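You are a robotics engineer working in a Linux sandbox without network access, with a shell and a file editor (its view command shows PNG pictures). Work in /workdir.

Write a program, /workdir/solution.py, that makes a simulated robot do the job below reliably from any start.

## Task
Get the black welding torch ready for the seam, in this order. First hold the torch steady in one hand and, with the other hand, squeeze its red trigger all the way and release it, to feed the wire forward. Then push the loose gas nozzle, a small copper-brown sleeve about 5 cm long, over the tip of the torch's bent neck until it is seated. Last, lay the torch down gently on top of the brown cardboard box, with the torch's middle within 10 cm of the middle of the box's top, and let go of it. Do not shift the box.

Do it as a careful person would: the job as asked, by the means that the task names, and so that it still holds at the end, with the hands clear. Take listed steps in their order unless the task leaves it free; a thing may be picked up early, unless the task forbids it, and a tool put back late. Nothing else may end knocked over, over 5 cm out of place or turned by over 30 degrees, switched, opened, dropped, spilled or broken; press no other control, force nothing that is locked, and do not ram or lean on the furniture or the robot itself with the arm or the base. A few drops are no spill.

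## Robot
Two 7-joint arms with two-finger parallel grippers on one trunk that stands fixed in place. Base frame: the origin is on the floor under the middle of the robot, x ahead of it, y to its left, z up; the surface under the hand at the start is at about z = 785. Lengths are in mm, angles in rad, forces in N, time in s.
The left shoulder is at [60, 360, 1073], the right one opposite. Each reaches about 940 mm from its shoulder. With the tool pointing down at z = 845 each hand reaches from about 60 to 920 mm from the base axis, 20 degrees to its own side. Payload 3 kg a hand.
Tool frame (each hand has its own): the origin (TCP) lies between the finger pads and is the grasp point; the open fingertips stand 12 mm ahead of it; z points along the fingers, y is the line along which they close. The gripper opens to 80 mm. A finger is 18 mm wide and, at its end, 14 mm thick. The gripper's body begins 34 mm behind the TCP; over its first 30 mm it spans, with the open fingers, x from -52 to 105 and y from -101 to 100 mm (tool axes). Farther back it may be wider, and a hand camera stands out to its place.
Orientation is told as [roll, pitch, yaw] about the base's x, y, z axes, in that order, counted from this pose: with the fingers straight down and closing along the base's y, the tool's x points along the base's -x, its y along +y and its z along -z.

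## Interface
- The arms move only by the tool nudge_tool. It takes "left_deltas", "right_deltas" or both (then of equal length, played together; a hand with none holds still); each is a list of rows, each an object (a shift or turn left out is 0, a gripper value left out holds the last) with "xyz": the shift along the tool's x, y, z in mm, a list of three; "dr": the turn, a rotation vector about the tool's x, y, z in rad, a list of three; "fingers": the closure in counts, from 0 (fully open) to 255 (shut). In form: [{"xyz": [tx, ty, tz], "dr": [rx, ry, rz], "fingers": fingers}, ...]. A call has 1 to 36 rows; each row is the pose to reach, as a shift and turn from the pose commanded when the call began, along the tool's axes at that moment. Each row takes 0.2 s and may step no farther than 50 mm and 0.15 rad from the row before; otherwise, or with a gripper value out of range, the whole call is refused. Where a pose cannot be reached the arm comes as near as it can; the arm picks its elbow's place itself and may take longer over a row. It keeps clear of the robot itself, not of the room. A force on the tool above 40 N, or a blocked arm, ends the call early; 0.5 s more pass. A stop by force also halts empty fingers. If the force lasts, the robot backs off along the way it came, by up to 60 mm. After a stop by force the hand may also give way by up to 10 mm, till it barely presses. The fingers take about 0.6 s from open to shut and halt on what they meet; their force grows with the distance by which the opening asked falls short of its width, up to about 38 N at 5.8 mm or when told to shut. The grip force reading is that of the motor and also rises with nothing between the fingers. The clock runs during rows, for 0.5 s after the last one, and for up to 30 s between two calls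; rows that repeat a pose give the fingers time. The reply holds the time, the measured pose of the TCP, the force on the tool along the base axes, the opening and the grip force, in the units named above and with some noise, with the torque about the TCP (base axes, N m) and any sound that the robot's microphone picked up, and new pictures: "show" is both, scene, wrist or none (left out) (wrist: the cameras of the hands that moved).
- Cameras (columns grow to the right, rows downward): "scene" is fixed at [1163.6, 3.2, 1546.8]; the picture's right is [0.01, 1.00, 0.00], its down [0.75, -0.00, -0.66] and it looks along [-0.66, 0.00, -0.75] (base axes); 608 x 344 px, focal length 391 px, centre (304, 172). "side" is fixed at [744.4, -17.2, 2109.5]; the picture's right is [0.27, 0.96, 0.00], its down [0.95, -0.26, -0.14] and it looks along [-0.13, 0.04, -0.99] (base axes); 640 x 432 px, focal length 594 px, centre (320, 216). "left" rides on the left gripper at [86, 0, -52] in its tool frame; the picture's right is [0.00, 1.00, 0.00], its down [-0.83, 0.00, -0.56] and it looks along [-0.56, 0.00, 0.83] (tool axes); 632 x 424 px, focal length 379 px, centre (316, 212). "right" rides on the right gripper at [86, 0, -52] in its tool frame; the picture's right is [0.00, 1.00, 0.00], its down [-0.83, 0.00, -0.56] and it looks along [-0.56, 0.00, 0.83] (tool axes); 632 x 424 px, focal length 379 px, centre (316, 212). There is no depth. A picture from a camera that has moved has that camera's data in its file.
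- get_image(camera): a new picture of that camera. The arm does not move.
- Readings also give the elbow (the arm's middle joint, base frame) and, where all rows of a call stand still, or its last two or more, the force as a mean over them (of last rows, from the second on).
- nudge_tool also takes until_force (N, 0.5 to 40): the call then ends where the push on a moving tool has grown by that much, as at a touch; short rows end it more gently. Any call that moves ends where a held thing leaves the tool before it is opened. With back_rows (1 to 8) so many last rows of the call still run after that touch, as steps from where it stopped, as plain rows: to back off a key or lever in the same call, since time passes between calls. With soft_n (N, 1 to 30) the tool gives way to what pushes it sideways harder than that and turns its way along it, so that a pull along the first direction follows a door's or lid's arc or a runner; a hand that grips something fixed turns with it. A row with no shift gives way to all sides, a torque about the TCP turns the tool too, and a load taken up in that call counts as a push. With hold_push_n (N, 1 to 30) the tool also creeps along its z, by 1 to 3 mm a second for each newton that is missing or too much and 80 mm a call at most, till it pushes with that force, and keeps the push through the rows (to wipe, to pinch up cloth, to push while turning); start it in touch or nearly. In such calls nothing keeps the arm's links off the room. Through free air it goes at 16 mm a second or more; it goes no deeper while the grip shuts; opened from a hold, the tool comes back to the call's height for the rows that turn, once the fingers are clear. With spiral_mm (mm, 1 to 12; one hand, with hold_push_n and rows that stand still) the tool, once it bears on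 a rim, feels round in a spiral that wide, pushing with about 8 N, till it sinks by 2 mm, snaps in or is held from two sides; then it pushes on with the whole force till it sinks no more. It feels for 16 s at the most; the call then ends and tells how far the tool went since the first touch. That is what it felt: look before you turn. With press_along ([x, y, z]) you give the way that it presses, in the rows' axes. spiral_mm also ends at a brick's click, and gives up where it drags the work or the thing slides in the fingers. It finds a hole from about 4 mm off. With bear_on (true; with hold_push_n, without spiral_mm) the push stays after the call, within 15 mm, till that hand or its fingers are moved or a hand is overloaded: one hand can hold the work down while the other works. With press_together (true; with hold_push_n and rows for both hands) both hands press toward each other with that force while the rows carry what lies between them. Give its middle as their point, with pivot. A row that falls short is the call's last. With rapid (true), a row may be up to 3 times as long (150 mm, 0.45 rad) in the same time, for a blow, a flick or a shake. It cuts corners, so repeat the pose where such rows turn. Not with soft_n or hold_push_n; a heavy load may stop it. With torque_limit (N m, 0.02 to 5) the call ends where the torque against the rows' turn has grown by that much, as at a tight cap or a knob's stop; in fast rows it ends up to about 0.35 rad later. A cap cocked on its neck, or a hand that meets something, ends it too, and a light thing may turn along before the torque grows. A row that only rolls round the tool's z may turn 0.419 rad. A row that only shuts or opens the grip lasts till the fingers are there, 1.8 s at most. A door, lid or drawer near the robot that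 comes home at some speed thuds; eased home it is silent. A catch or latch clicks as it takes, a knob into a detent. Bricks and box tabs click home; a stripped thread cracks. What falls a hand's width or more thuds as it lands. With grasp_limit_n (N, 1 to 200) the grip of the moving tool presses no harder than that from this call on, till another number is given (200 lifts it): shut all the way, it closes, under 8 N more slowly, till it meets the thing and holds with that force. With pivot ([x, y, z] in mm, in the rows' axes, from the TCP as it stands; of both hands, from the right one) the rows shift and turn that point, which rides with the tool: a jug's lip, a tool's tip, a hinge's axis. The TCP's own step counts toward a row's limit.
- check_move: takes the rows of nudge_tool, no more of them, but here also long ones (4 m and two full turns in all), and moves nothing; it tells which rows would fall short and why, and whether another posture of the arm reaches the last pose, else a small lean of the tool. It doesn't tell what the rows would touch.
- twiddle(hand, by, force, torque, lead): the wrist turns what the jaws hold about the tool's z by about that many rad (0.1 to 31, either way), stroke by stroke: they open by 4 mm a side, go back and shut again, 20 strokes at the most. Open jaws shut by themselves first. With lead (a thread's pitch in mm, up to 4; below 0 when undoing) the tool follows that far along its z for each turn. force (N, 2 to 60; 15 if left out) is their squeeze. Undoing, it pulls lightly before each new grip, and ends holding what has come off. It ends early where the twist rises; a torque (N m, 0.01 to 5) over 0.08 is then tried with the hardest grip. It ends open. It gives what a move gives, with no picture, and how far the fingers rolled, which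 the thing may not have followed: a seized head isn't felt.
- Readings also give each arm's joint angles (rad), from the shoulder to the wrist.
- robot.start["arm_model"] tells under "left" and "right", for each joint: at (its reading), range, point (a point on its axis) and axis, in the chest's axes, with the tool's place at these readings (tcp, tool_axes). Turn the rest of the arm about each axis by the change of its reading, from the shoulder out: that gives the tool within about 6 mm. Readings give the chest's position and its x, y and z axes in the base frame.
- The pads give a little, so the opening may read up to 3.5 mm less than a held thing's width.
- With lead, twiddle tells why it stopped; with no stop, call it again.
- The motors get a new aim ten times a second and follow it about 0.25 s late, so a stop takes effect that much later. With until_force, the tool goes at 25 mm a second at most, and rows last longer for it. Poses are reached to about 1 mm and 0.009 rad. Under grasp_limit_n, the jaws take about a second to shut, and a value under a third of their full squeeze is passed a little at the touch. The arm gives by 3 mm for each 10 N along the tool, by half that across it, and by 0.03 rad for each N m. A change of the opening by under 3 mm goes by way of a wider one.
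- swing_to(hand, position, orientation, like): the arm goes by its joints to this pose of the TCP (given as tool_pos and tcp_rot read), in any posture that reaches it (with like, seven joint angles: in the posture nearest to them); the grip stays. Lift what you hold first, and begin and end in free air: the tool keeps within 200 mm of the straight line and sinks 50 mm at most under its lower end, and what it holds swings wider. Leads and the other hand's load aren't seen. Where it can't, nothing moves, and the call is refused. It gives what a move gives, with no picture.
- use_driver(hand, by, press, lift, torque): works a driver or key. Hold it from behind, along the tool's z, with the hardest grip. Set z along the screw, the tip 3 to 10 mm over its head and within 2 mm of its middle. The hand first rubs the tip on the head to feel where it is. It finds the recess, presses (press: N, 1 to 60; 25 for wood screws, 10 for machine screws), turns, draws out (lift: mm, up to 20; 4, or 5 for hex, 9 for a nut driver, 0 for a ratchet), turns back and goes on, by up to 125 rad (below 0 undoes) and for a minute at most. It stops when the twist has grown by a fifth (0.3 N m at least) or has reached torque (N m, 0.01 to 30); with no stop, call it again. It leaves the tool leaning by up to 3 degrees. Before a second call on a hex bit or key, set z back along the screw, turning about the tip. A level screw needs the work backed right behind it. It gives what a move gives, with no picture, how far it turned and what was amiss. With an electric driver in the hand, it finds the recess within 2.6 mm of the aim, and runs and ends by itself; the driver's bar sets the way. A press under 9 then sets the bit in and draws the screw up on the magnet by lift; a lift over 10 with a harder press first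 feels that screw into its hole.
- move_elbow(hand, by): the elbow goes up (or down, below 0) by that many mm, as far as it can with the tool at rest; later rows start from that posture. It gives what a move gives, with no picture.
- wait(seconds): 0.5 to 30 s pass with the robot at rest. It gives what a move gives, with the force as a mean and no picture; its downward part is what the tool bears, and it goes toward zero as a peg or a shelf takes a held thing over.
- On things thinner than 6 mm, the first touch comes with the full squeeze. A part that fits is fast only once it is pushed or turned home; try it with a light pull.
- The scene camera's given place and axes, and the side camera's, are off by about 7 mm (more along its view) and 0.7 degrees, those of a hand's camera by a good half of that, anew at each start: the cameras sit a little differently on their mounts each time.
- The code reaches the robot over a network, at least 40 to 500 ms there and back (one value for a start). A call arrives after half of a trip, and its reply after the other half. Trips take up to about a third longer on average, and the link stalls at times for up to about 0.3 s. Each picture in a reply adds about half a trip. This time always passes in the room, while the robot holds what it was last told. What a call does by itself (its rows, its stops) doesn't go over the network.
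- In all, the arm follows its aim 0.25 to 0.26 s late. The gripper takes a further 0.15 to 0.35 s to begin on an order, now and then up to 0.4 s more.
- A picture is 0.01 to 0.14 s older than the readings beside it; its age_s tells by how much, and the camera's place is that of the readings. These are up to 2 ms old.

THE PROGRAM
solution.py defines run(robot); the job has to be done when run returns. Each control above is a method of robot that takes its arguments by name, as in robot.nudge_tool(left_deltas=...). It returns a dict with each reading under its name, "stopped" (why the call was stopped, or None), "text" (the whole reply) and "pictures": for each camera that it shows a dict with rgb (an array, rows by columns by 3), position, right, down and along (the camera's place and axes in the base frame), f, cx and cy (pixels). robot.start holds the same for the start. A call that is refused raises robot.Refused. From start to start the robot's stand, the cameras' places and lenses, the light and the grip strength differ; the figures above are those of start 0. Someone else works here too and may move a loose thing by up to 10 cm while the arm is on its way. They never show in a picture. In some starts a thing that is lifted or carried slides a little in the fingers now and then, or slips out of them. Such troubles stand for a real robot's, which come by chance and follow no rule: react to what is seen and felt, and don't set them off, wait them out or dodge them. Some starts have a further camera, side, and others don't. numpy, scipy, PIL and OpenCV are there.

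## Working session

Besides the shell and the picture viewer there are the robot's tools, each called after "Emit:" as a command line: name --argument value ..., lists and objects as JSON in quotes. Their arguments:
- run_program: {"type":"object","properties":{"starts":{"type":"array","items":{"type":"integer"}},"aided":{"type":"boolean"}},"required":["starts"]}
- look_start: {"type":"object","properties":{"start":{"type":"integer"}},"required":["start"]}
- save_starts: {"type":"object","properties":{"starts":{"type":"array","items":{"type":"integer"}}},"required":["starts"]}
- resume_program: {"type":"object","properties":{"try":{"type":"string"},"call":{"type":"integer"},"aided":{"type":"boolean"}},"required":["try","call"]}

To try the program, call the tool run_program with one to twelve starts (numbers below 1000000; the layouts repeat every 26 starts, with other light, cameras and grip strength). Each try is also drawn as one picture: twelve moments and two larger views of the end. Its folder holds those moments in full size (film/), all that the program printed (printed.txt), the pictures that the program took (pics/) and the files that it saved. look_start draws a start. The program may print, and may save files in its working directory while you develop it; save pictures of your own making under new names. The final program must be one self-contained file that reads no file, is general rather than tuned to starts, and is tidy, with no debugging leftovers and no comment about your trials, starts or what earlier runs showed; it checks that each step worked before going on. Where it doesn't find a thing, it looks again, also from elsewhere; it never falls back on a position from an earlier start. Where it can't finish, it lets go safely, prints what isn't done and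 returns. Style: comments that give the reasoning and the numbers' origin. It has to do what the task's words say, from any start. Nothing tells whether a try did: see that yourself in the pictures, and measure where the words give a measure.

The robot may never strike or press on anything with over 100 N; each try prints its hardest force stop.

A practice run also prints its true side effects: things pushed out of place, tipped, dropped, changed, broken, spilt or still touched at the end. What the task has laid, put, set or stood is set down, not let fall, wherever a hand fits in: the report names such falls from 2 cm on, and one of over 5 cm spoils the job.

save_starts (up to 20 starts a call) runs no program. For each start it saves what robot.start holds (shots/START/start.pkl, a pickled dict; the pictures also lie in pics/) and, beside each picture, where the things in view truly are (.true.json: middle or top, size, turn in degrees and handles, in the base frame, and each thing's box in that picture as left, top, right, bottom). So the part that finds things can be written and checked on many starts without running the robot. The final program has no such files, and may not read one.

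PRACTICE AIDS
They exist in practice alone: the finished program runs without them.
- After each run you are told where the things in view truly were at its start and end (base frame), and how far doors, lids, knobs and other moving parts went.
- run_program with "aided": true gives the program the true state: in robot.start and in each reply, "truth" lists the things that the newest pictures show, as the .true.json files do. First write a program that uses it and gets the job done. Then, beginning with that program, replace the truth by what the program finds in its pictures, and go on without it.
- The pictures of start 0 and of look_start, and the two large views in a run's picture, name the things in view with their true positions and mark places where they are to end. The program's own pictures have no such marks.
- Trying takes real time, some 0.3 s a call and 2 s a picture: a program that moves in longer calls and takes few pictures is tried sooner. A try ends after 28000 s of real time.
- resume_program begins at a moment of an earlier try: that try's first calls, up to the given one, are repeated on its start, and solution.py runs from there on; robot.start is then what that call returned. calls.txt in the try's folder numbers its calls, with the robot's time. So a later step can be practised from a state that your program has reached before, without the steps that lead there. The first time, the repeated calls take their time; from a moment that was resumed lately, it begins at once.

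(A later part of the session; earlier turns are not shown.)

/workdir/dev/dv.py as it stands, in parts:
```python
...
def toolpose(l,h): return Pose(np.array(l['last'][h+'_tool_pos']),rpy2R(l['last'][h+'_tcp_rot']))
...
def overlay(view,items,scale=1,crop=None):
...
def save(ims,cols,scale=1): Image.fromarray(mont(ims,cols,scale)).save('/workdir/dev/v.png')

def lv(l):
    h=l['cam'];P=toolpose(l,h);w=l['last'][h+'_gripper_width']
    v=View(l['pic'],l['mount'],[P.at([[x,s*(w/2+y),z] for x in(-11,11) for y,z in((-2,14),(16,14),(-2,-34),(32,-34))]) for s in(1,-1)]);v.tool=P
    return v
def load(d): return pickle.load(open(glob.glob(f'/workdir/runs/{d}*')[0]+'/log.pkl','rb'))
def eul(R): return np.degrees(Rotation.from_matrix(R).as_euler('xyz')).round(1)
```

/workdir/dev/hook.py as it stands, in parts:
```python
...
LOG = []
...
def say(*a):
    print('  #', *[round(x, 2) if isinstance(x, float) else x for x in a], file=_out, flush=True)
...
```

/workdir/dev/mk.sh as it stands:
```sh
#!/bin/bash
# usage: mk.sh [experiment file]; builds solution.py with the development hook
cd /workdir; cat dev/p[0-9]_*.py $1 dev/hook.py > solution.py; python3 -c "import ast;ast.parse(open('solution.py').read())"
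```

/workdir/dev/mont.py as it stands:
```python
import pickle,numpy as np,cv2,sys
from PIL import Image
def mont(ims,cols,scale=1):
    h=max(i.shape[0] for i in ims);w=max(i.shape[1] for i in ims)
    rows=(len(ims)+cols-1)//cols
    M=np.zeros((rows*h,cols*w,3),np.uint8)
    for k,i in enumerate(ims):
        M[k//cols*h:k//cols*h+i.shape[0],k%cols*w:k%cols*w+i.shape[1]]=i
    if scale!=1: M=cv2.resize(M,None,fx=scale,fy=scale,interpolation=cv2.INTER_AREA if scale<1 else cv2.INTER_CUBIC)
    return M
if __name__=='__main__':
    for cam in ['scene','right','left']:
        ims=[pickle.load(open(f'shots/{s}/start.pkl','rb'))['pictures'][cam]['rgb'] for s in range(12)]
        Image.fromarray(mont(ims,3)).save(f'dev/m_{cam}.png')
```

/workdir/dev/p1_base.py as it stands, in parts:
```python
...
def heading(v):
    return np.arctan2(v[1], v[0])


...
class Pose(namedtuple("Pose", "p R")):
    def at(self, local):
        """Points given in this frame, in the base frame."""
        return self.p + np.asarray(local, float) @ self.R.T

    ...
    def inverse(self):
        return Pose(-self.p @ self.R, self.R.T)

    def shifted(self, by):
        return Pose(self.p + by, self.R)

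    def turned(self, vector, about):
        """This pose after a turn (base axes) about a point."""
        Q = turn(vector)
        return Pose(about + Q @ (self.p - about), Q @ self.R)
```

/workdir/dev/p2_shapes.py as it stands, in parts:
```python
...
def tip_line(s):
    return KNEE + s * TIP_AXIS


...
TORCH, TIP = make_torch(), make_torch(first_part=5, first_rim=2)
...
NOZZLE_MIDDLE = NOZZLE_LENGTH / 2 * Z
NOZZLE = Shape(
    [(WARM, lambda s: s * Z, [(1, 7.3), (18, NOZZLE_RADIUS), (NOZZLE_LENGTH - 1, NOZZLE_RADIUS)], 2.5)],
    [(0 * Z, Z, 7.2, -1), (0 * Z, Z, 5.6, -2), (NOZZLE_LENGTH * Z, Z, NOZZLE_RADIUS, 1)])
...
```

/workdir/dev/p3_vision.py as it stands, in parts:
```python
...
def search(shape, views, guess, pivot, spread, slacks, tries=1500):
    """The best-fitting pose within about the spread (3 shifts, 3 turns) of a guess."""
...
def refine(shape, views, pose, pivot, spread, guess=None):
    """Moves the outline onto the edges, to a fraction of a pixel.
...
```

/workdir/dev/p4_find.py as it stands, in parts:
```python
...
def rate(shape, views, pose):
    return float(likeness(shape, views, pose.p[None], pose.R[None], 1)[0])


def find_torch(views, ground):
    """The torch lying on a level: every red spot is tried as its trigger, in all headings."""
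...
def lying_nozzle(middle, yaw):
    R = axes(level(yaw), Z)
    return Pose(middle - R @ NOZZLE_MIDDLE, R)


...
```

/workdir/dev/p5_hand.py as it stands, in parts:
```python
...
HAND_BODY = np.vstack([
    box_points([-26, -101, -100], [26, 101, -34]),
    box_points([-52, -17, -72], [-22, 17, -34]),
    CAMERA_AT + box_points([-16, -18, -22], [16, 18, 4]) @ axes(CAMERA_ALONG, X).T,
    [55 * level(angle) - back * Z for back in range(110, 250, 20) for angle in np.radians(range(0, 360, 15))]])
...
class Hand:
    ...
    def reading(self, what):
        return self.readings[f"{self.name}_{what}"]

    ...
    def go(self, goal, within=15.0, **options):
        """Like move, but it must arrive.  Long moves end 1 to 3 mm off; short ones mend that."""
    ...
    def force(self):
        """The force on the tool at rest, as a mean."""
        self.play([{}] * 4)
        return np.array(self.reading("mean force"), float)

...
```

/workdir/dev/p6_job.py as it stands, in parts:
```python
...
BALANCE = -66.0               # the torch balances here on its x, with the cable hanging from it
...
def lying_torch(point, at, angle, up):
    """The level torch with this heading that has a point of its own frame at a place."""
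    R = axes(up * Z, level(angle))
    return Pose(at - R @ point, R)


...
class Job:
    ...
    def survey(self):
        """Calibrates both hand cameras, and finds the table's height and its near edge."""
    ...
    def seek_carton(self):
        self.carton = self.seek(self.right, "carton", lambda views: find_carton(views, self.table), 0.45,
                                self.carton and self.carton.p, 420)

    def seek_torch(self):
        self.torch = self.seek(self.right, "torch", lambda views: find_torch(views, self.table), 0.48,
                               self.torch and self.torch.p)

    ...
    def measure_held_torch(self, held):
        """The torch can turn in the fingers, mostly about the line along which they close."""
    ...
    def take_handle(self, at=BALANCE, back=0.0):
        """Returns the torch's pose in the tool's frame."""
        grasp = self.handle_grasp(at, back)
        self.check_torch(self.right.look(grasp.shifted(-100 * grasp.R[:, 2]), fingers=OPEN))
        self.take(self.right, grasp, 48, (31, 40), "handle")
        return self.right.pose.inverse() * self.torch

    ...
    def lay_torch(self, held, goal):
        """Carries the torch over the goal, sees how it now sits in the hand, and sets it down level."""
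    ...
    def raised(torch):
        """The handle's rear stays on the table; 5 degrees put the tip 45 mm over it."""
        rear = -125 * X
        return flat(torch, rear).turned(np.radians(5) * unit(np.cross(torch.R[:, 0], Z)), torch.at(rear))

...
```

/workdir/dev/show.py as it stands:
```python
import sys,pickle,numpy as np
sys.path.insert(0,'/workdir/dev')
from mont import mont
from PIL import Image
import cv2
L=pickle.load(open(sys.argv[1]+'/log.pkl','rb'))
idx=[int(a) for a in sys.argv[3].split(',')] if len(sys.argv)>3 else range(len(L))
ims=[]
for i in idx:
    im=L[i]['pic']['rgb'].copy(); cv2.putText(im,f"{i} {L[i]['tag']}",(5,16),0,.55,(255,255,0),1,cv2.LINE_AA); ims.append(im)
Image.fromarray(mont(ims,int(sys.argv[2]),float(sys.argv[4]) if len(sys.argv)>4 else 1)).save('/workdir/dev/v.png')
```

View /workdir/dev/v.png

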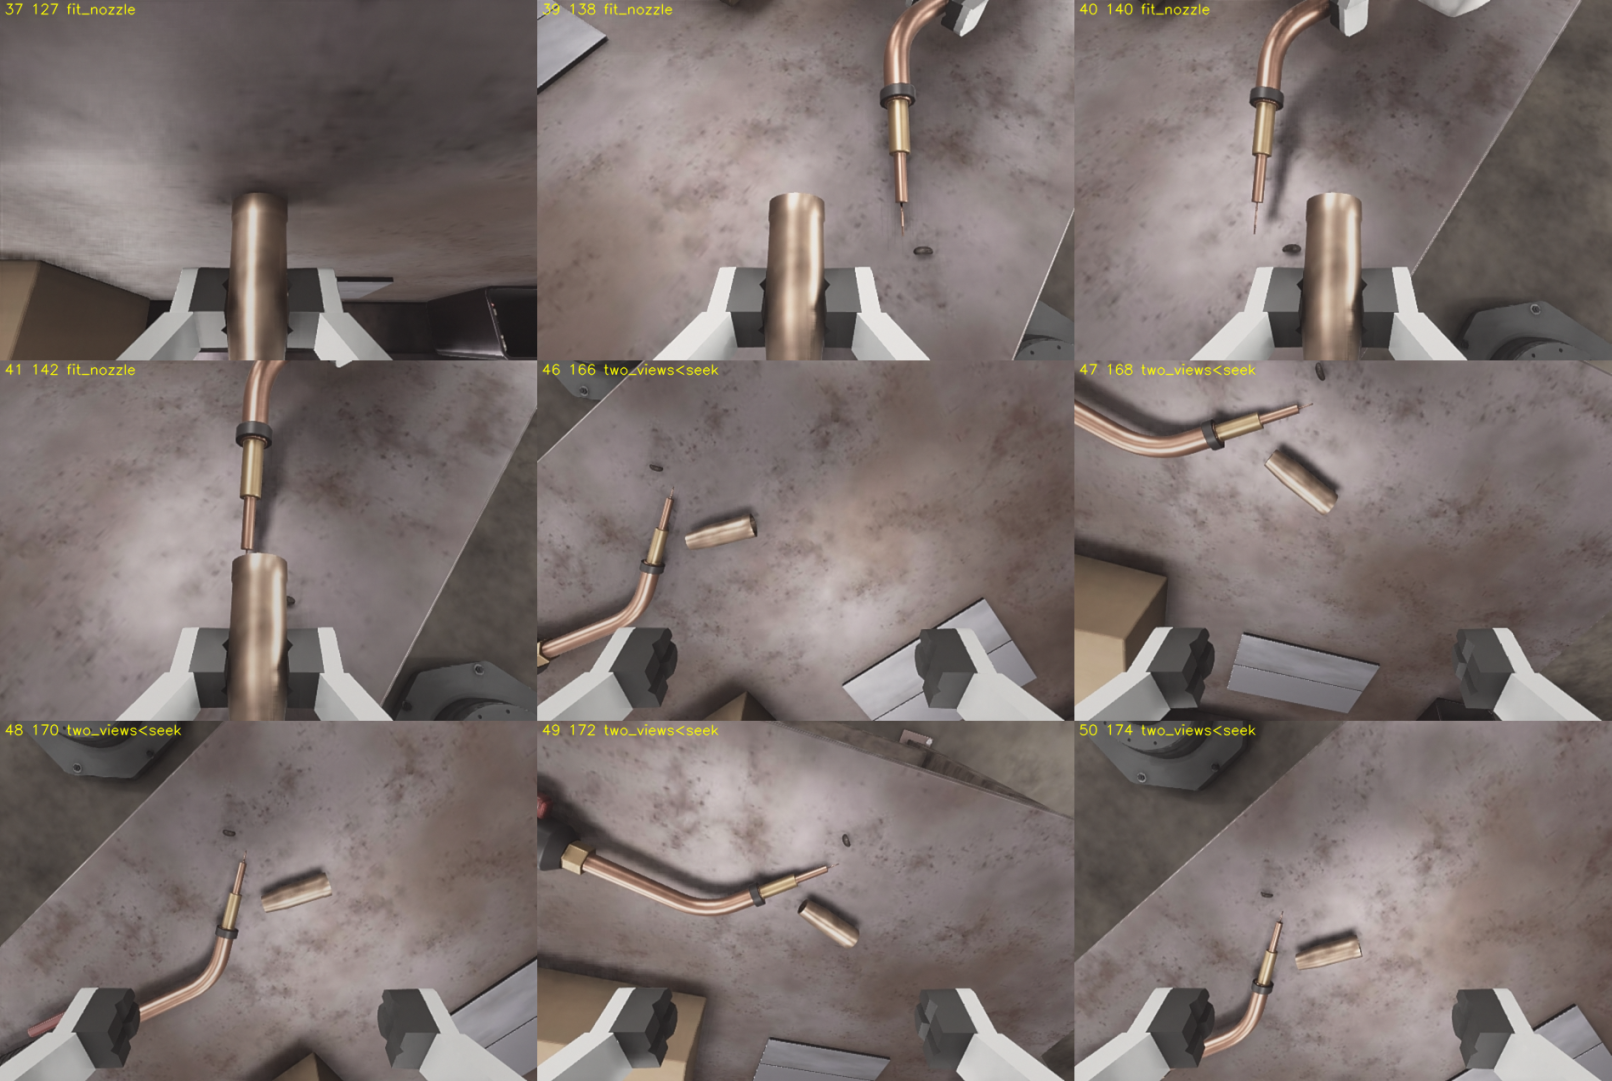

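```bash
cd /workdir; cat > dev/t.py <<'E'
exec(open('/workdir/dev/dv.py').read())
L=load('020_start203')
vs=[lv(L[i]) for i in (39,40,41)]
# torch guess
pose,s=find_torch([lv(L[32]),lv(L[33])],785); print(pose.p,eul(pose.R),s)
tr=Job.raised(pose); print(tr.p,eul(tr.R), tr.at(tip_line(70)))
pivot=tip_line(70)
ims=[]
p1=search(TIP,vs,tr,pivot,[3,3,3,0.03,0.02,0.02],(4,2)); p1,s1=refine(TIP,vs,p1,pivot,[4,4,4,0.04,0.03,0.03],tr); print(p1.at(pivot)-tr.at(pivot),eul(tr.R.T@p1.R),s1)
piv=np.array([85.,0,0])
p2=search(TIP,vs,tr,piv,[3,3,3,0.15,0.03,0.03],(8,4,2)); print(p2.at(pivot)-tr.at(pivot),eul(tr.R.T@p2.R)); p2,s2=refine(TIP,vs,p2,piv,[4,4,4,0.2,0.05,0.05],tr); print(p2.at(pivot)-tr.at(pivot),eul(tr.R.T@p2.R),s2, p2.at(piv))
print(toolpose(L[41],'right').p)
for p in (p1,p2):
    for v in vs: ims.append(overlay(v,[(TIP,p)],2,(420,520)))
save(ims,3)
E
python3 dev/t.py
```

```text
[585.819 -92.915 804.509] [-8.3  0.2 75.5] 0.716775828817606
[585.7   -93.375 815.858] [-0.  -5.  75.5] [576.183  84.386 830.709]
[  2.091   1.958 -11.006] [ 1.2 -0.6  0.8] 0.41784037558685444
[  1.653   4.196 -18.106] [-15.4  -0.1  -0.2]
[  1.215   5.063 -18.858] [-14.6   1.9  -0.3] 0.6350710900473934 [605.583  -6.967 820.644]
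[606.3 -11.9 822.6]
```

View /workdir/dev/v.png

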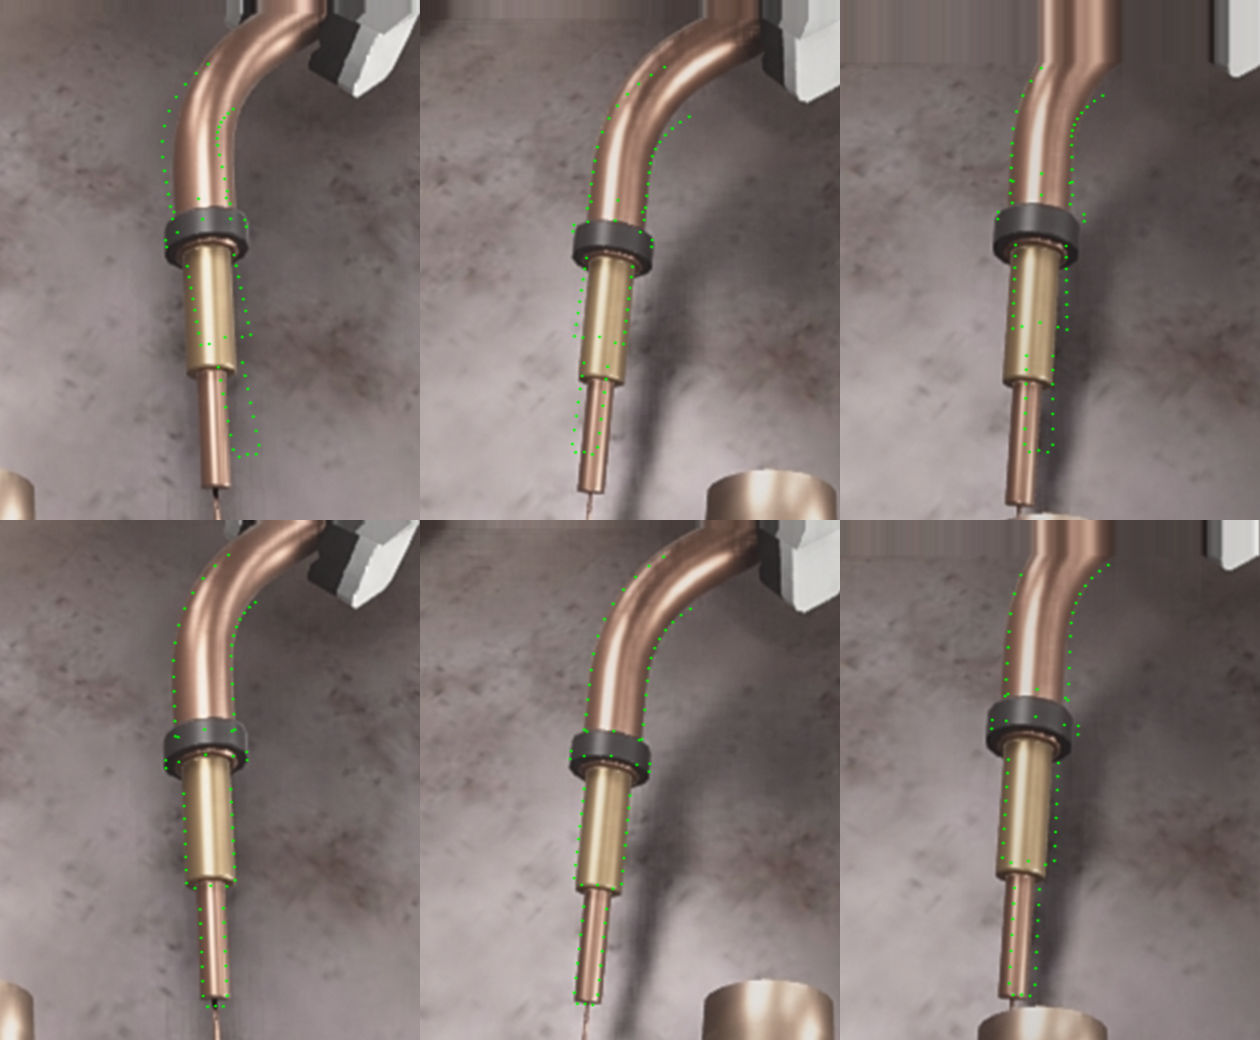

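```bash
cd /workdir; for r in 020_start202 020_start203; do grep -a " r " runs/$r/trace.txt | awk '{ if ($0 ~ /w (3[0-9]|1[0-9])\./) print }' | sed -e 's/  */ /g' -e 's/, /,/g' | cut -c1-140; done; grep -a " r " runs/015*/trace.txt | head -50 | cut -c1-150; ls runs/015*
```

```text
 33 100.1 r grip<take n2 [ 603.5 -106.3 805.8] [-12 0 131] F [0.8,0.5,0.1] T [0.08,0.07,-0.17] w 35.8 25.3 
 34 102.5 r lay_torch<lay_out n7 [ 603.3 -106.4 849.5] [-12 0 131] F [-0.6,-0.6,-5.1] T [0.02,-0.07,-0.07] w 35.8 24.7 
 35 106.4 r lay_torch<lay_out n15 [ 525.5 -107. 850.5] [-12 0 73] F [0.5,-1.7,-5.0] T [-0.21,-0.21,0.26] w 34.8 23.8 
 41 123.1 r touch_down<lay_torch n6 [ 527. -105.8 815.4] [-6 7 69] F [-0.4,-0.6,-4.1] T [-0.28,-0.16,0.43] w 35.0 23.5 
 42 125.5 r touch_down<lay_torch n12 [ 525.8 -106.4 808.3] [-6 7 69] F [-0.1,-1.8,-2.9] T [-0.33,-0.12,0.38] w 35.0 23.1 stopped in row 7 (r
 54 156.8 r grip<take n2 [ 511.1 -148.5 803.8] [ 0 -15 73] F [-0.4,0.1,0.0] T [-0.01,0.01,-0.01] w 37.1 25.0 
 55 159.6 r feed_wire n9 [ 512.3 -148.9 858.5] [ 9 -15 71] F [-0.1,-0.3,-6.9] T [-0.24,-0.25,0.29] w 37.0 24.7 
 65 184.9 r lay_torch<feed_wire n2 [ 511.6 -148.3 859.1] [ 9 -15 71] F [0.1,-0.6,-6.1] T [-0.27,-0.2,0.3] w 37.0 24.3 
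 66 187.0 r lay_torch<feed_wire n5 [ 510.5 -152. 859.2] [ 9 -27 67] F [0.5,-1.1,-6.3] T [-0.34,-0.24,0.38] w 37.0 25.1 
 72 203.9 r touch_down<lay_torch n7 [ 514. -149.1 815.2] [ 8 -17 70] F [0.0,-1.0,-4.4] T [0.15,-0.25,0.35] w 37.2 25.3 
 73 206.4 r touch_down<lay_torch n12 [ 512.3 -148.5 808.4] [ 8 -17 70] F [-0.6,-1.0,-2.4] T [0.15,-0.23,0.53] w 37.3 25.5 stopped in row 7 (
 34 87.7 r grip<take n2 [ 652.8 -156.4 806.7] [-12 0 130] F [0.3,0.6,0.7] T [0.07,0.05,-0.02] w 35.5 28.0 
 35 89.7 r lay_torch<lay_out n7 [ 653.1 -156.6 850.7] [-12 0 130] F [0.0,-0.6,-5.6] T [-0.01,-0.08,-0.13] w 35.5 27.9 
 36 93.5 r lay_torch<lay_out n15 [ 576. -156.8 851.2] [-14 0 73] F [0.8,-1.9,-6.5] T [-0.11,-0.21,0.32] w 34.7 28.3 
 42 107.2 r touch_down<lay_torch n6 [ 575.4 -155.4 819.2] [ 0 -1 70] F [0.9,-0.8,-5.0] T [-0.3,-0.19,0.43] w 34.7 28.3 
 43 109.1 r touch_down<lay_torch n12 [ 575.7 -155.9 812. ] [ 0 -1 70] F [1.5,-0.2,-4.9] T [-0.31,-0.15,0.36] w 34.7 27.8 stopped in row 6 (r
 56 135.9 r grip<take n2 [ 559.6 -199. 806. ] [ 0 -15 73] F [0.7,0.5,0.3] T [0.03,-0.03,-0.03] w 37.5 28.0 
 57 138.4 r feed_wire n9 [ 559. -198.8 860.1] [ 9 -15 71] F [-1.1,-0.2,-6.5] T [-0.3,-0.22,0.31] w 37.5 27.5 
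 68 161.3 r lay_torch<feed_wire n2 [ 559.1 -199. 860.1] [ 9 -15 71] F [0.7,-1.2,-6.5] T [-0.27,-0.25,0.32] w 37.5 27.5 
 69 163.2 r lay_torch<feed_wire n6 [ 562. -201.3 860.8] [ 9 -28 68] F [1.2,-0.7,-5.2] T [-0.34,-0.2,0.36] w 37.5 28.2 
 75 177.0 r touch_down<lay_torch n7 [ 559.5 -196.9 821.4] [ 8 -18 71] F [0.2,-0.3,-4.5] T [0.14,-0.24,0.38] w 37.6 27.6 
 76 178.0 r touch_down<lay_torch n2 [ 561.2 -197.4 820.2] [ 8 -17 71] F [0.2,0.2,-4.0] T [0.21,-0.3,0.44] w 37.6 27.9 
 77 180.1 r touch_down<lay_torch n12 [ 559.9 -196.8 810.7] [ 8 -17 71] F [-0.1,-1.0,-4.4] T [-0.07,-0.19,0.27] w 37.6 28.4 stopped in row 7 
134 297.8 r take<raise_neck n8 [607.7 -11. 826.4] [ 0 1 76] F [0.5,-0.3,-0.6] T [0.01,0.03,0.01] w 36.8 0.0 
135 299.8 r take<raise_neck n7 [607.6 -11.8 802.9] [ 0 0 76] F [0.3,-0.5,0.1] T [0.02,-0.03,0.02] w 36.8 0.1 
136 301.2 r grip<take n2 [607.7 -11.7 802.9] [ 0 0 76] F [1.3,0.3,0.1] T [-0.03,0.01,-0.01] w 13.3 27.5 
137 303.2 r raise_neck<fit_nozzle n7 [606.3 -11.8 822.6] [ 8 -5 75] F [-2.5,-1.1,-3.3] T [-0.06,-0.15,-0.05] w 13.4 27.8 
150 329.2 r let_go n5 [607.5 -11.6 823.3] [ 0 0 75] F [-0.7,-0.6,-2.4] T [-0.02,-0.05,-0.15] w 13.4 28.2 
151 331.1 r let_go n7 [607.3 -11.6 804.2] [ 0 0 76] F [-0.5,-1.1,-2.6] T [0.04,-0.09,0.01] w 13.5 28.3 stopped in row 7 (right hand): the fo
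  6  208.7 r                              n16 [573.9  64.5 901.8] [-0.12  0.03  1.35] F [-0.4, -0.2, -0.3] T [0.02, 0.01, 0.04] w 30.5   
  7  213.8 r                              n16 [573.5  65.6 801.7] [-0.12  0.03  1.35] F [0.2, -0.4, 0.2] T [-0.04, 0.01, 0.02] w 30.5 {'until_force': 
  8  215.4 r grip                         n3  [573.6  65.6 801.9] [-0.12  0.03  1.36] F [0.7, -0.9, -0.5] T [0.05, 0.01, 0.09] w 13.1   
  9  217.8 r                              n8  [573.3  65.4 824.7] [-0.   -0.08  1.36] F [0.5, 0.3, -3.5] T [-0.16, -0.06, 0.26] w 13.1   
 10  219.4 r force                        n4  [573.2  65.4 824.7] [-0.   -0.08  1.36] F [0.2, 0.5, -2.9] T [-0.17, -0.07, 0.23] w 13.1   
calls.txt
film
film.png
log.pkl
pics
printed.txt
solution.py
trace.txt
```

```bash
cd /workdir; python3 - <<'E'
import sys
sys.path.insert(0,'dev')
from mont import mont
from PIL import Image
import numpy as np
fs=['runs/020_start203/film/00_0s.png','runs/020_start203/film/08_262s.png','runs/020_start203/film/09_328s.png','start0/pics/000_side.png']
ims=[np.array(Image.open(f).convert('RGB').resize((800,500))) for f in fs]
print([Image.open(f).size for f in fs])
Image.fromarray(mont(ims,2,1)).save('dev/v.png')
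E
```

```text
[(640, 400), (640, 400), (640, 400), (640, 432)]
```

View /workdir/dev/v.png

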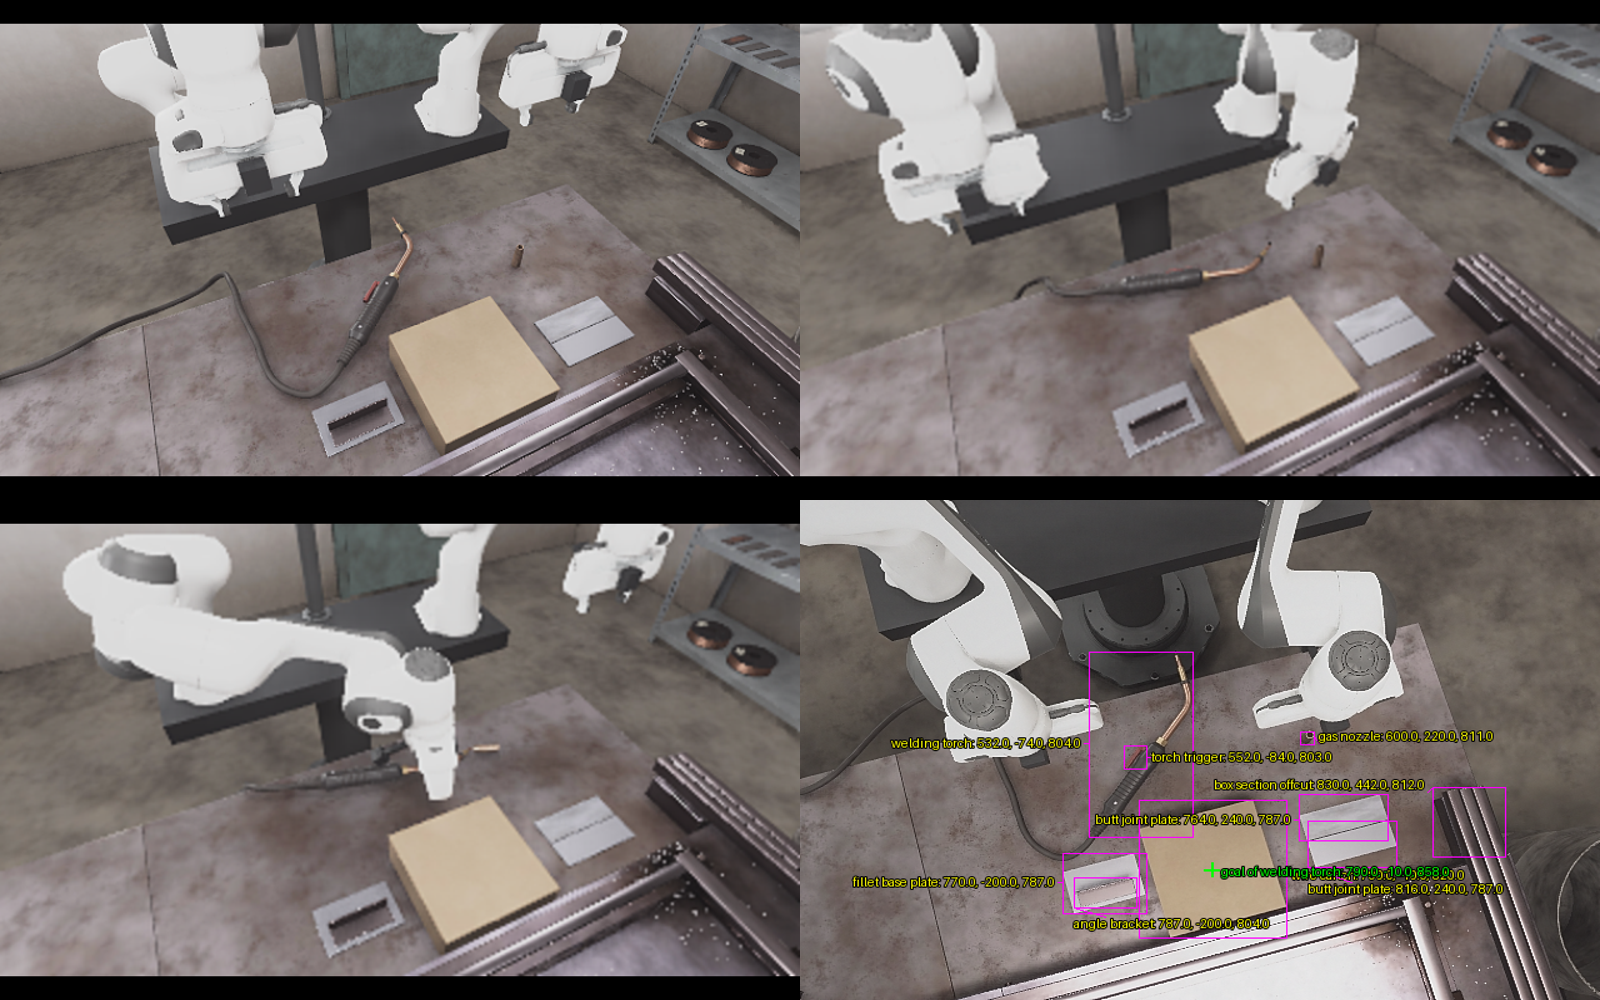

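```bash
cd /workdir; cat > dev/e11.py <<'E'

def run(robot):
    job = Job(robot); job.survey(); job.seek_carton(); job.seek_torch()
    right = job.right
    held = job.take_handle()
    right.go(right.pose.shifted(40 * Z), step=10)
    first = True
    for dx, hd, dy in ((185, 100, -160), (185, 90, -160), (165, 90, -160), (150, 90, -160), (150, 82, -160), (130, 80, -160), (130, 80, -110), (110, 76, -110), (90, 72, -110), (150, 90, -110), (150, 90, -160), (185, 90, -160)):
        goal = lying_torch(BALANCE * X, np.array([job.edge - 5 + dx, job.carton.p[1] + 10 + dy, job.table + 19]), np.radians(hd), 1)
        right.go((goal * held.inverse()).shifted(40 * Z), step=20, swing=0.08)
        if first:
            held = job.measure_held_torch(held); job.left.go(job.left.park); first = False
        tool = (goal * held.inverse()).shifted(10 * Z)
        room = job.room(tool.at(HAND_BODY))
        right.go(tool.shifted(max(4 - room, 0) * Z), step=10, until_force=10)
        T = np.mean([(right.force(), right.reading('ft_torque'))[1] for _ in range(3)], 0)
        say('pose', dx, hd, dy, 'room', room, 'roll torque', float(T @ goal.R[:, 0]), 'pitch', float(T @ goal.R[:, 1]), 'yaw', float(T[2]), right.force())
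        pic = robot.get_image(camera='scene')['pictures']['scene']
        LOG.append(dict(tag='%d %d %d' % (dx, hd, dy), cam='scene', pic=pic))
        right.go(right.pose.shifted(30 * Z), step=15)
    job.lay_torch(held, goal)
E
dev/mk.sh dev/e11.py
```

```text
(no output)
```

Emit:
run_program --starts '[203]' --aided true

```text
start 203: the program ran to its end; ended at 250 s after 146 calls; force stops 0; side effects: none; picture: runs/021_start203/film.png
truly, at the start (base frame, mm): welding torch middle [581.0, -124.0, 804.0], turned -90.0 degrees; torch trigger middle [602.0, -134.0, 803.0], turned to -0.0 degrees (shut 0.0, open 8.0); wire carton middle [840.0, -60.0, 820.0], turned -90.0 degrees; gas nozzle middle [650.0, 170.0, 811.0], turned -90.0 degrees; angle bracket middle [837.0, -250.0, 804.0], turned -90.0 degrees; fillet base plate middle [820.0, -250.0, 787.0], turned -90.0 degrees; butt joint plate middle [814.0, 190.0, 787.0], turned -90.0 degrees; butt joint plate middle [866.0, 190.0, 787.0], turned -90.0 degrees; box section offcut middle [880.0, 392.0, 812.0], turned 0.0 degrees
truly, at the end (base frame, mm): welding torch middle [625.0, -142.0, 802.0], turned -129.0 degrees; torch trigger middle [635.0, -162.0, 803.0], turned to -0.0 degrees (shut 0.0, open 8.0); wire carton middle [840.0, -60.0, 820.0], turned -90.0 degrees; fillet base plate middle [820.0, -250.0, 787.0], turned -90.0 degrees; angle bracket middle [837.0, -250.0, 804.0], turned -90.0 degrees; near frame rail middle [995.0, -208.0, 869.0], turned -90.0 degrees; gas nozzle middle [650.0, 170.0, 811.0], turned -90.0 degrees; box section offcut middle [880.0, 392.0, 812.0], turned 0.0 degrees; butt joint plate middle [814.0, 190.0, 787.0], turned -90.0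 degrees
truly, parts that move: torch trigger turns from 0 (shut) to 8 (open) degrees: -0 at the start, -0 to -0 on the way, -0 at the end
```

```bash
cd /workdir; grep -a "#" runs/021_start203/trace.txt | cut -c1-150; python3 - <<'E'
import pickle,subprocess
L=pickle.load(open('runs/021_start203/log.pkl','rb'))
idx=[i for i,l in enumerate(L) if l['cam']=='scene']
subprocess.run(['python3','dev/show.py','runs/021_start203','3',','.join(map(str,idx)),'0.85'])
E
```

```text
  # mount [ 2.92  3.4  -3.39  7.96  1.83 -4.61] 784.86 1248
  # nozzle [649.71 169.57 837.59] 0.91
  # mount [-3.43 -3.44 -0.12  0.69 -3.2   5.85] 785.01 739
  # carton [841.02 -60.8  854.19] 0.52
  # torch [ 610.58 -107.01  804.34] [  1.6   0.5 130.3] 0.6 edge 480.0
  # seek carton [840.58 -60.38 854.02] [-0.1  0.  -0. ] 0.62
  # seek torch [ 609.94 -106.91  804.42] [  1.9   0.6 130.2] 0.63
  # handle grasp [ 652.53 -157.33  807.09] [-12.    0.6 130.2] 7.6
  # check [-0.73 -0.63 -0.15] [1.7 0.2 0.3] 0.53
  #       truth w [-0.13, 0.15, 0.98] pivot [634.0, -143.0, 825.0] now -0.0
  #       truth w [-0.13, 0.15, 0.98] pivot [634.0, -143.0, 825.0] now -0.0
  # held [-0.06 -0.55 -3.9 ] [-7.5 10.  -3.4] 0.74
  # pose 185 100 -160 room 20.81 roll torque -0.0 pitch 0.05 yaw 0.14 [ 0.07  0.24 -4.04]
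  # pose 185 90 -160 room 33.86 roll torque 0.05 pitch -0.01 yaw 0.23 [ 0.14 -0.42 -2.9 ]
  # pose 165 90 -160 room 34.64 roll torque 0.04 pitch -0.1 yaw 0.15 [ 0.57  0.48 -2.04]
  # pose 150 90 -160 room 39.42 roll torque 0.07 pitch -0.1 yaw 0.08 [ 1.02  0.09 -1.83]
  # pose 150 82 -160 room 50.16 roll torque 0.02 pitch -0.09 yaw 0.15 [ 0.53 -0.06 -1.69]
  # pose 130 80 -160 room 62.66 roll torque -0.04 pitch -0.08 yaw 0.07 [ 0.44 -0.4  -2.68]
  # pose 130 80 -110 room 40.3 roll torque -0.0 pitch -0.09 yaw 0.14 [ 0.47 -0.37 -2.75]
  # pose 110 76 -110 room 59.64 roll torque -0.17 pitch -0.06 yaw 0.27 [ 0.15 -0.4  -4.04]
  # pose 90 72 -110 room 80.37 roll torque -0.27 pitch 0.0 yaw 0.39 [ 0.55 -0.73 -5.76]
  # pose 150 90 -110 room 21.84 roll torque 0.12 pitch -0.04 yaw 0.27 [ 0.24 -0.66 -2.96]
  # pose 150 90 -160 room 39.42 roll torque 0.13 pitch -0.03 yaw 0.06 [ 1.23  0.37 -1.77]
  # pose 185 90 -160 room 33.86 roll torque 0.13 pitch -0.08 yaw 0.18 [ 0.13 -0.24 -2.84]
  #       truth w [-0.13, 0.17, 0.98] pivot [642.0, -141.0, 830.0] now -0.0
  #       truth w [-0.13, 0.17, 0.98] pivot [642.0, -141.0, 830.0] now -0.0
  # held [ 0.12  0.3  -1.07] [-6.4 10.6 -0.1] 0.76
  # touch 4.46
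```

View /workdir/dev/v.png

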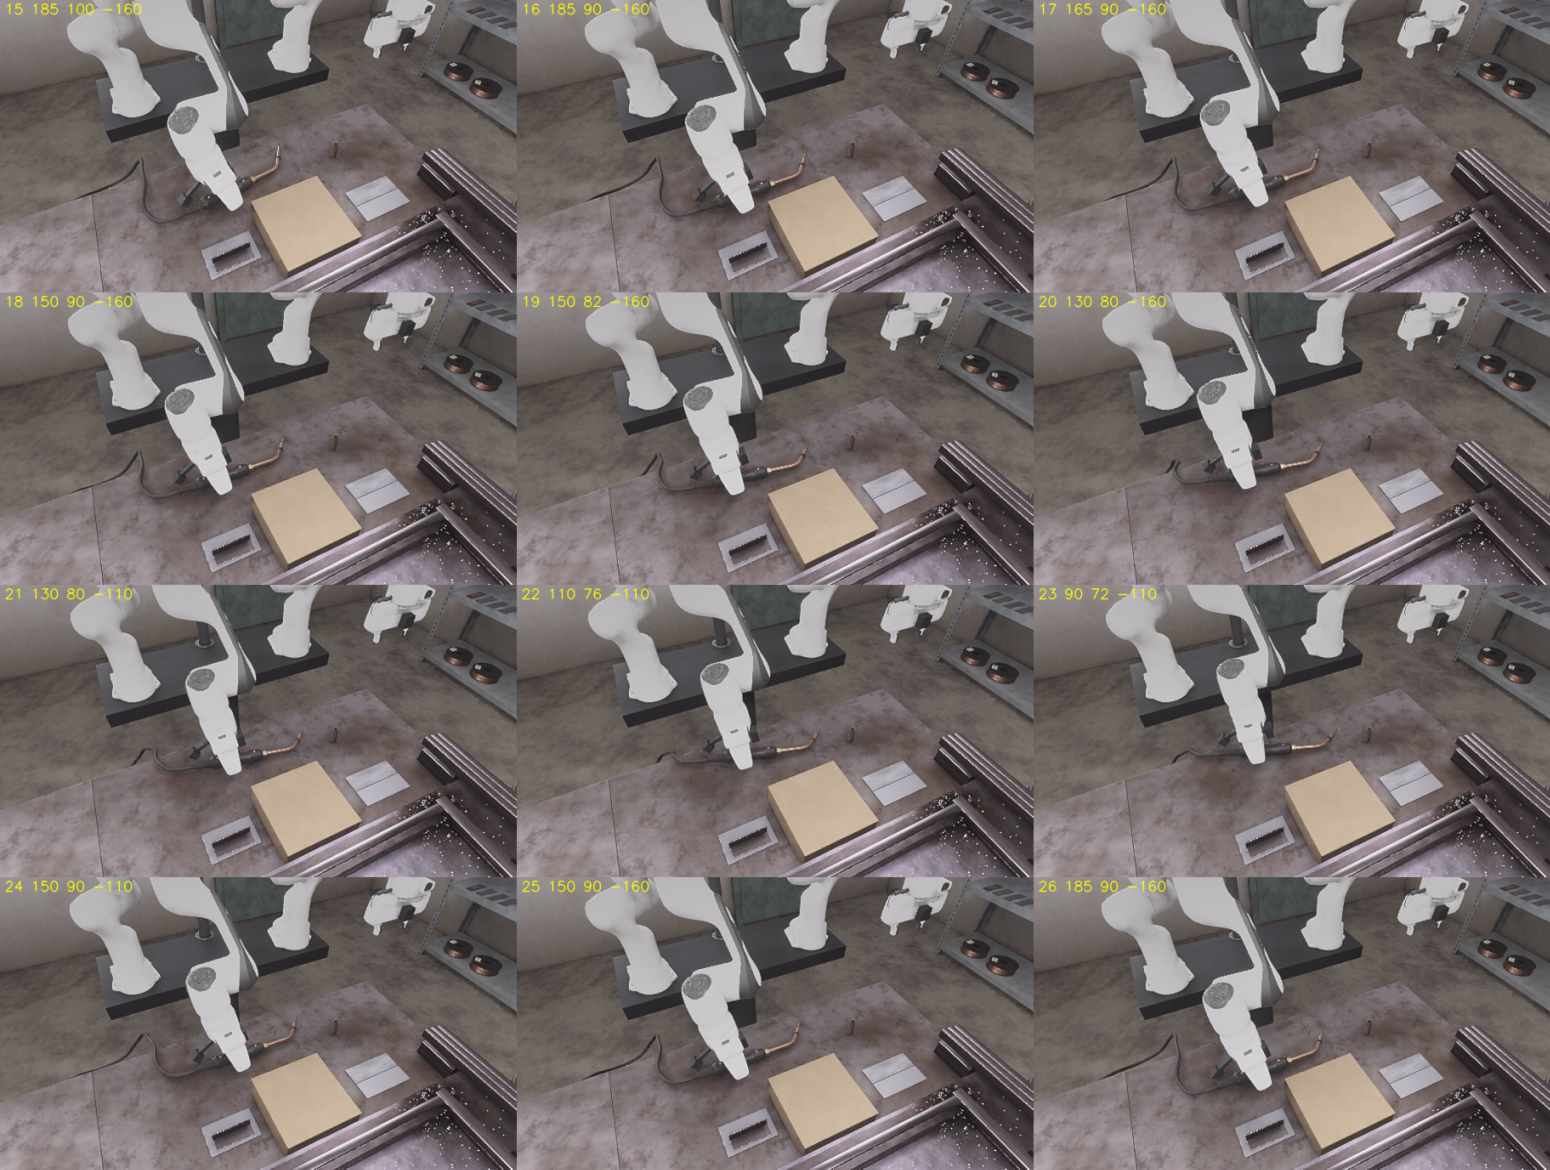

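```bash
cd /workdir; python3 dev/show.py runs/020_start202 4 34,35,36,37,38,39,44,45,48,49,50,51 0.63
```

```text
(no output)
```

View /workdir/dev/v.png

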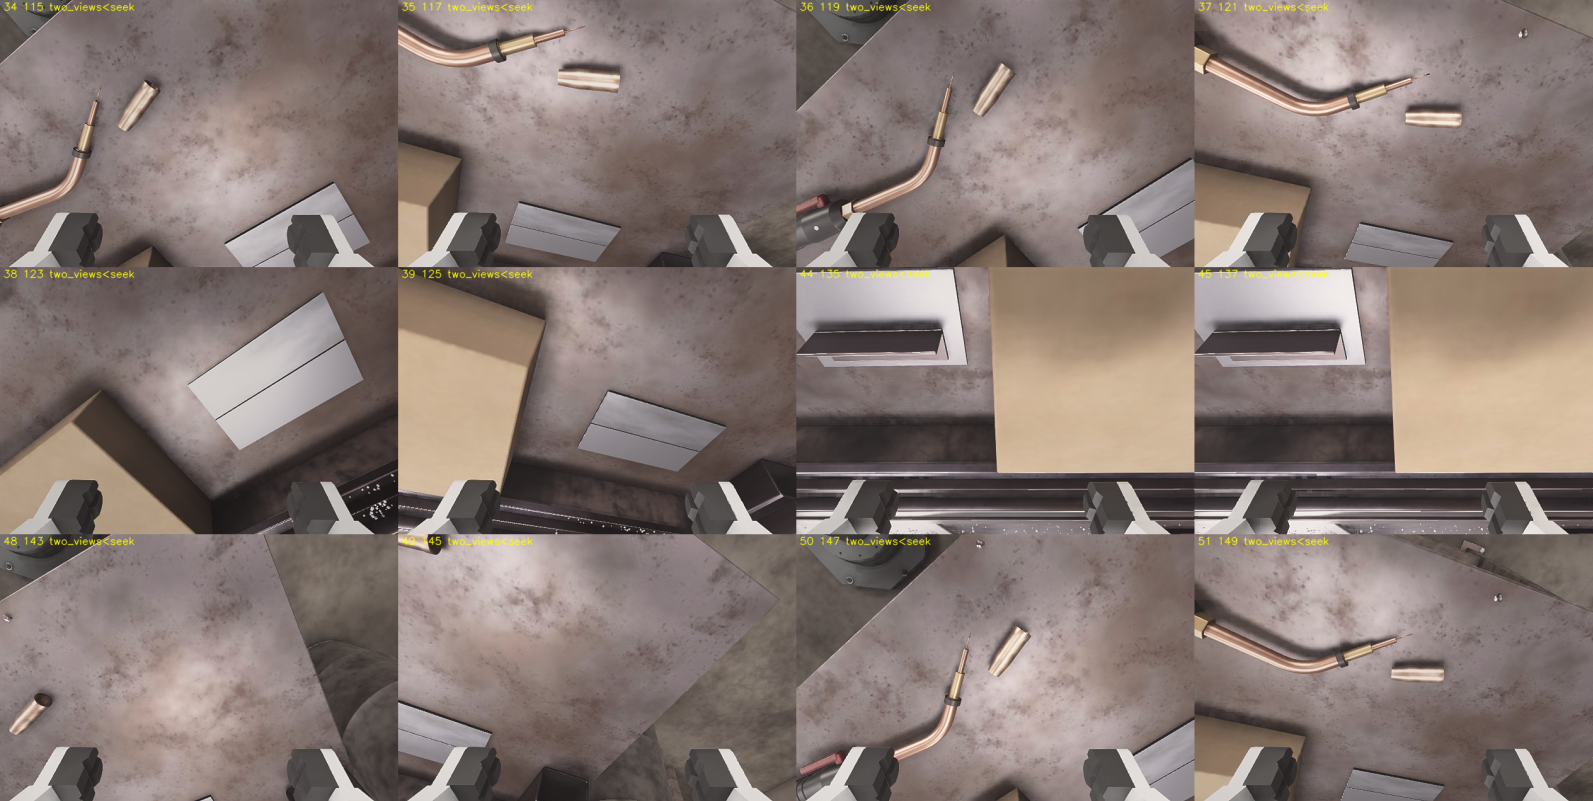

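```bash
cd /workdir; cat > dev/t.py <<'E'
exec(open('/workdir/dev/dv.py').read())
cases=[('020_start202',[34,35]),('020_start202',[36,37]),('020_start202',[50,51]),('020_start203',[46,47]),('020_start203',[48,49]),('020_start203',[50,51])]
ims=[]
for r,idx in cases:
    L=load(r); vs=[lv(L[i]) for i in idx]
    tr={'020_start202':([541.5,188,793.5],116.9),'020_start203':([612,123,793.5],58)}[r]
    g=lying_nozzle(np.array(tr[0]),np.radians(tr[1]))
    res=[]
    for half in (0,np.pi):
        st=g.turned(half*Z,g.at(NOZZLE_MIDDLE))
        p,s=refine(NOZZLE,vs,st,NOZZLE_MIDDLE,[0.5,3,3,0.1,0.01,0.001])
        p2=search(NOZZLE,vs,st,NOZZLE_MIDDLE,[0.5,4,8,0.15,0.01,0.001],(3,1.5),400); p3,s3=refine(NOZZLE,vs,p2,NOZZLE_MIDDLE,[0.5,3,3,0.1,0.01,0.001])
        print(r,idx,half>0,p.at(NOZZLE_MIDDLE),round(np.degrees(heading(p.R[:,2]))),round(s,2),round(rate(NOZZLE,vs,p),2),'| search',p2.at(NOZZLE_MIDDLE),round(np.degrees(heading(p2.R[:,2]))),round(rate(NOZZLE,vs,p2),2),round(s3,2))
        res.append(p)
    for v in vs: ims.append(overlay(v,[(NOZZLE,res[0])],3,(380,380)))
save(ims,4)
E
python3 dev/t.py
```

```text
020_start202 [34, 35] False [541.169 189.265 793.523] 115 0.51 0.53 | search [541.589 190.467 793.524] 108 0.63 0.9
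020_start202 [34, 35] True [540.667 189.447 793.447] -62 0.49 0.48 | search [540.962 191.104 793.083] -74 0.61 0.68
020_start202 [36, 37] False [540.641 188.95  793.485] 117 0.47 0.54 | search [542.093 190.165 794.114] 106 0.67 0.88
020_start202 [36, 37] True [541.083 189.607 793.46 ] -65 0.4 0.53 | search [541.954 190.254 793.327] -77 0.64 0.67
020_start202 [50, 51] False [540.995 189.289 793.498] 115 0.48 0.56 | search [535.229 189.194 793.496] 109 0.62 0.58
020_start202 [50, 51] True [540.539 189.49  793.445] -62 0.46 0.51 | search [536.299 185.68  792.816] -72 0.64 0.57
020_start203 [46, 47] False [611.617 124.105 793.51 ] 58 0.41 0.48 | search [607.758 126.249 793.164] 66 0.76 0.93
020_start203 [46, 47] True [610.677 122.881 793.475] -125 0.39 0.48 | search [609.154 127.808 793.328] -116 0.74 0.73
020_start203 [48, 49] False [610.621 124.395 793.492] 61 0.39 0.45 | search [605.41  127.16  793.353] 61 0.79 0.51
020_start203 [48, 49] True [611.609 122.336 793.472] -121 0.3 0.29 | search [606.81  126.29  793.245] -116 0.8 0.47
020_start203 [50, 51] False [610.418 124.203 793.459] 59 0.41 0.56 | search [608.612 125.708 793.179] 66 0.8 0.89
020_start203 [50, 51] True [612.292 122.812 793.485] -120 0.37 0.34 | search [608.613 127.053 793.158] -118 0.81 0.62
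```

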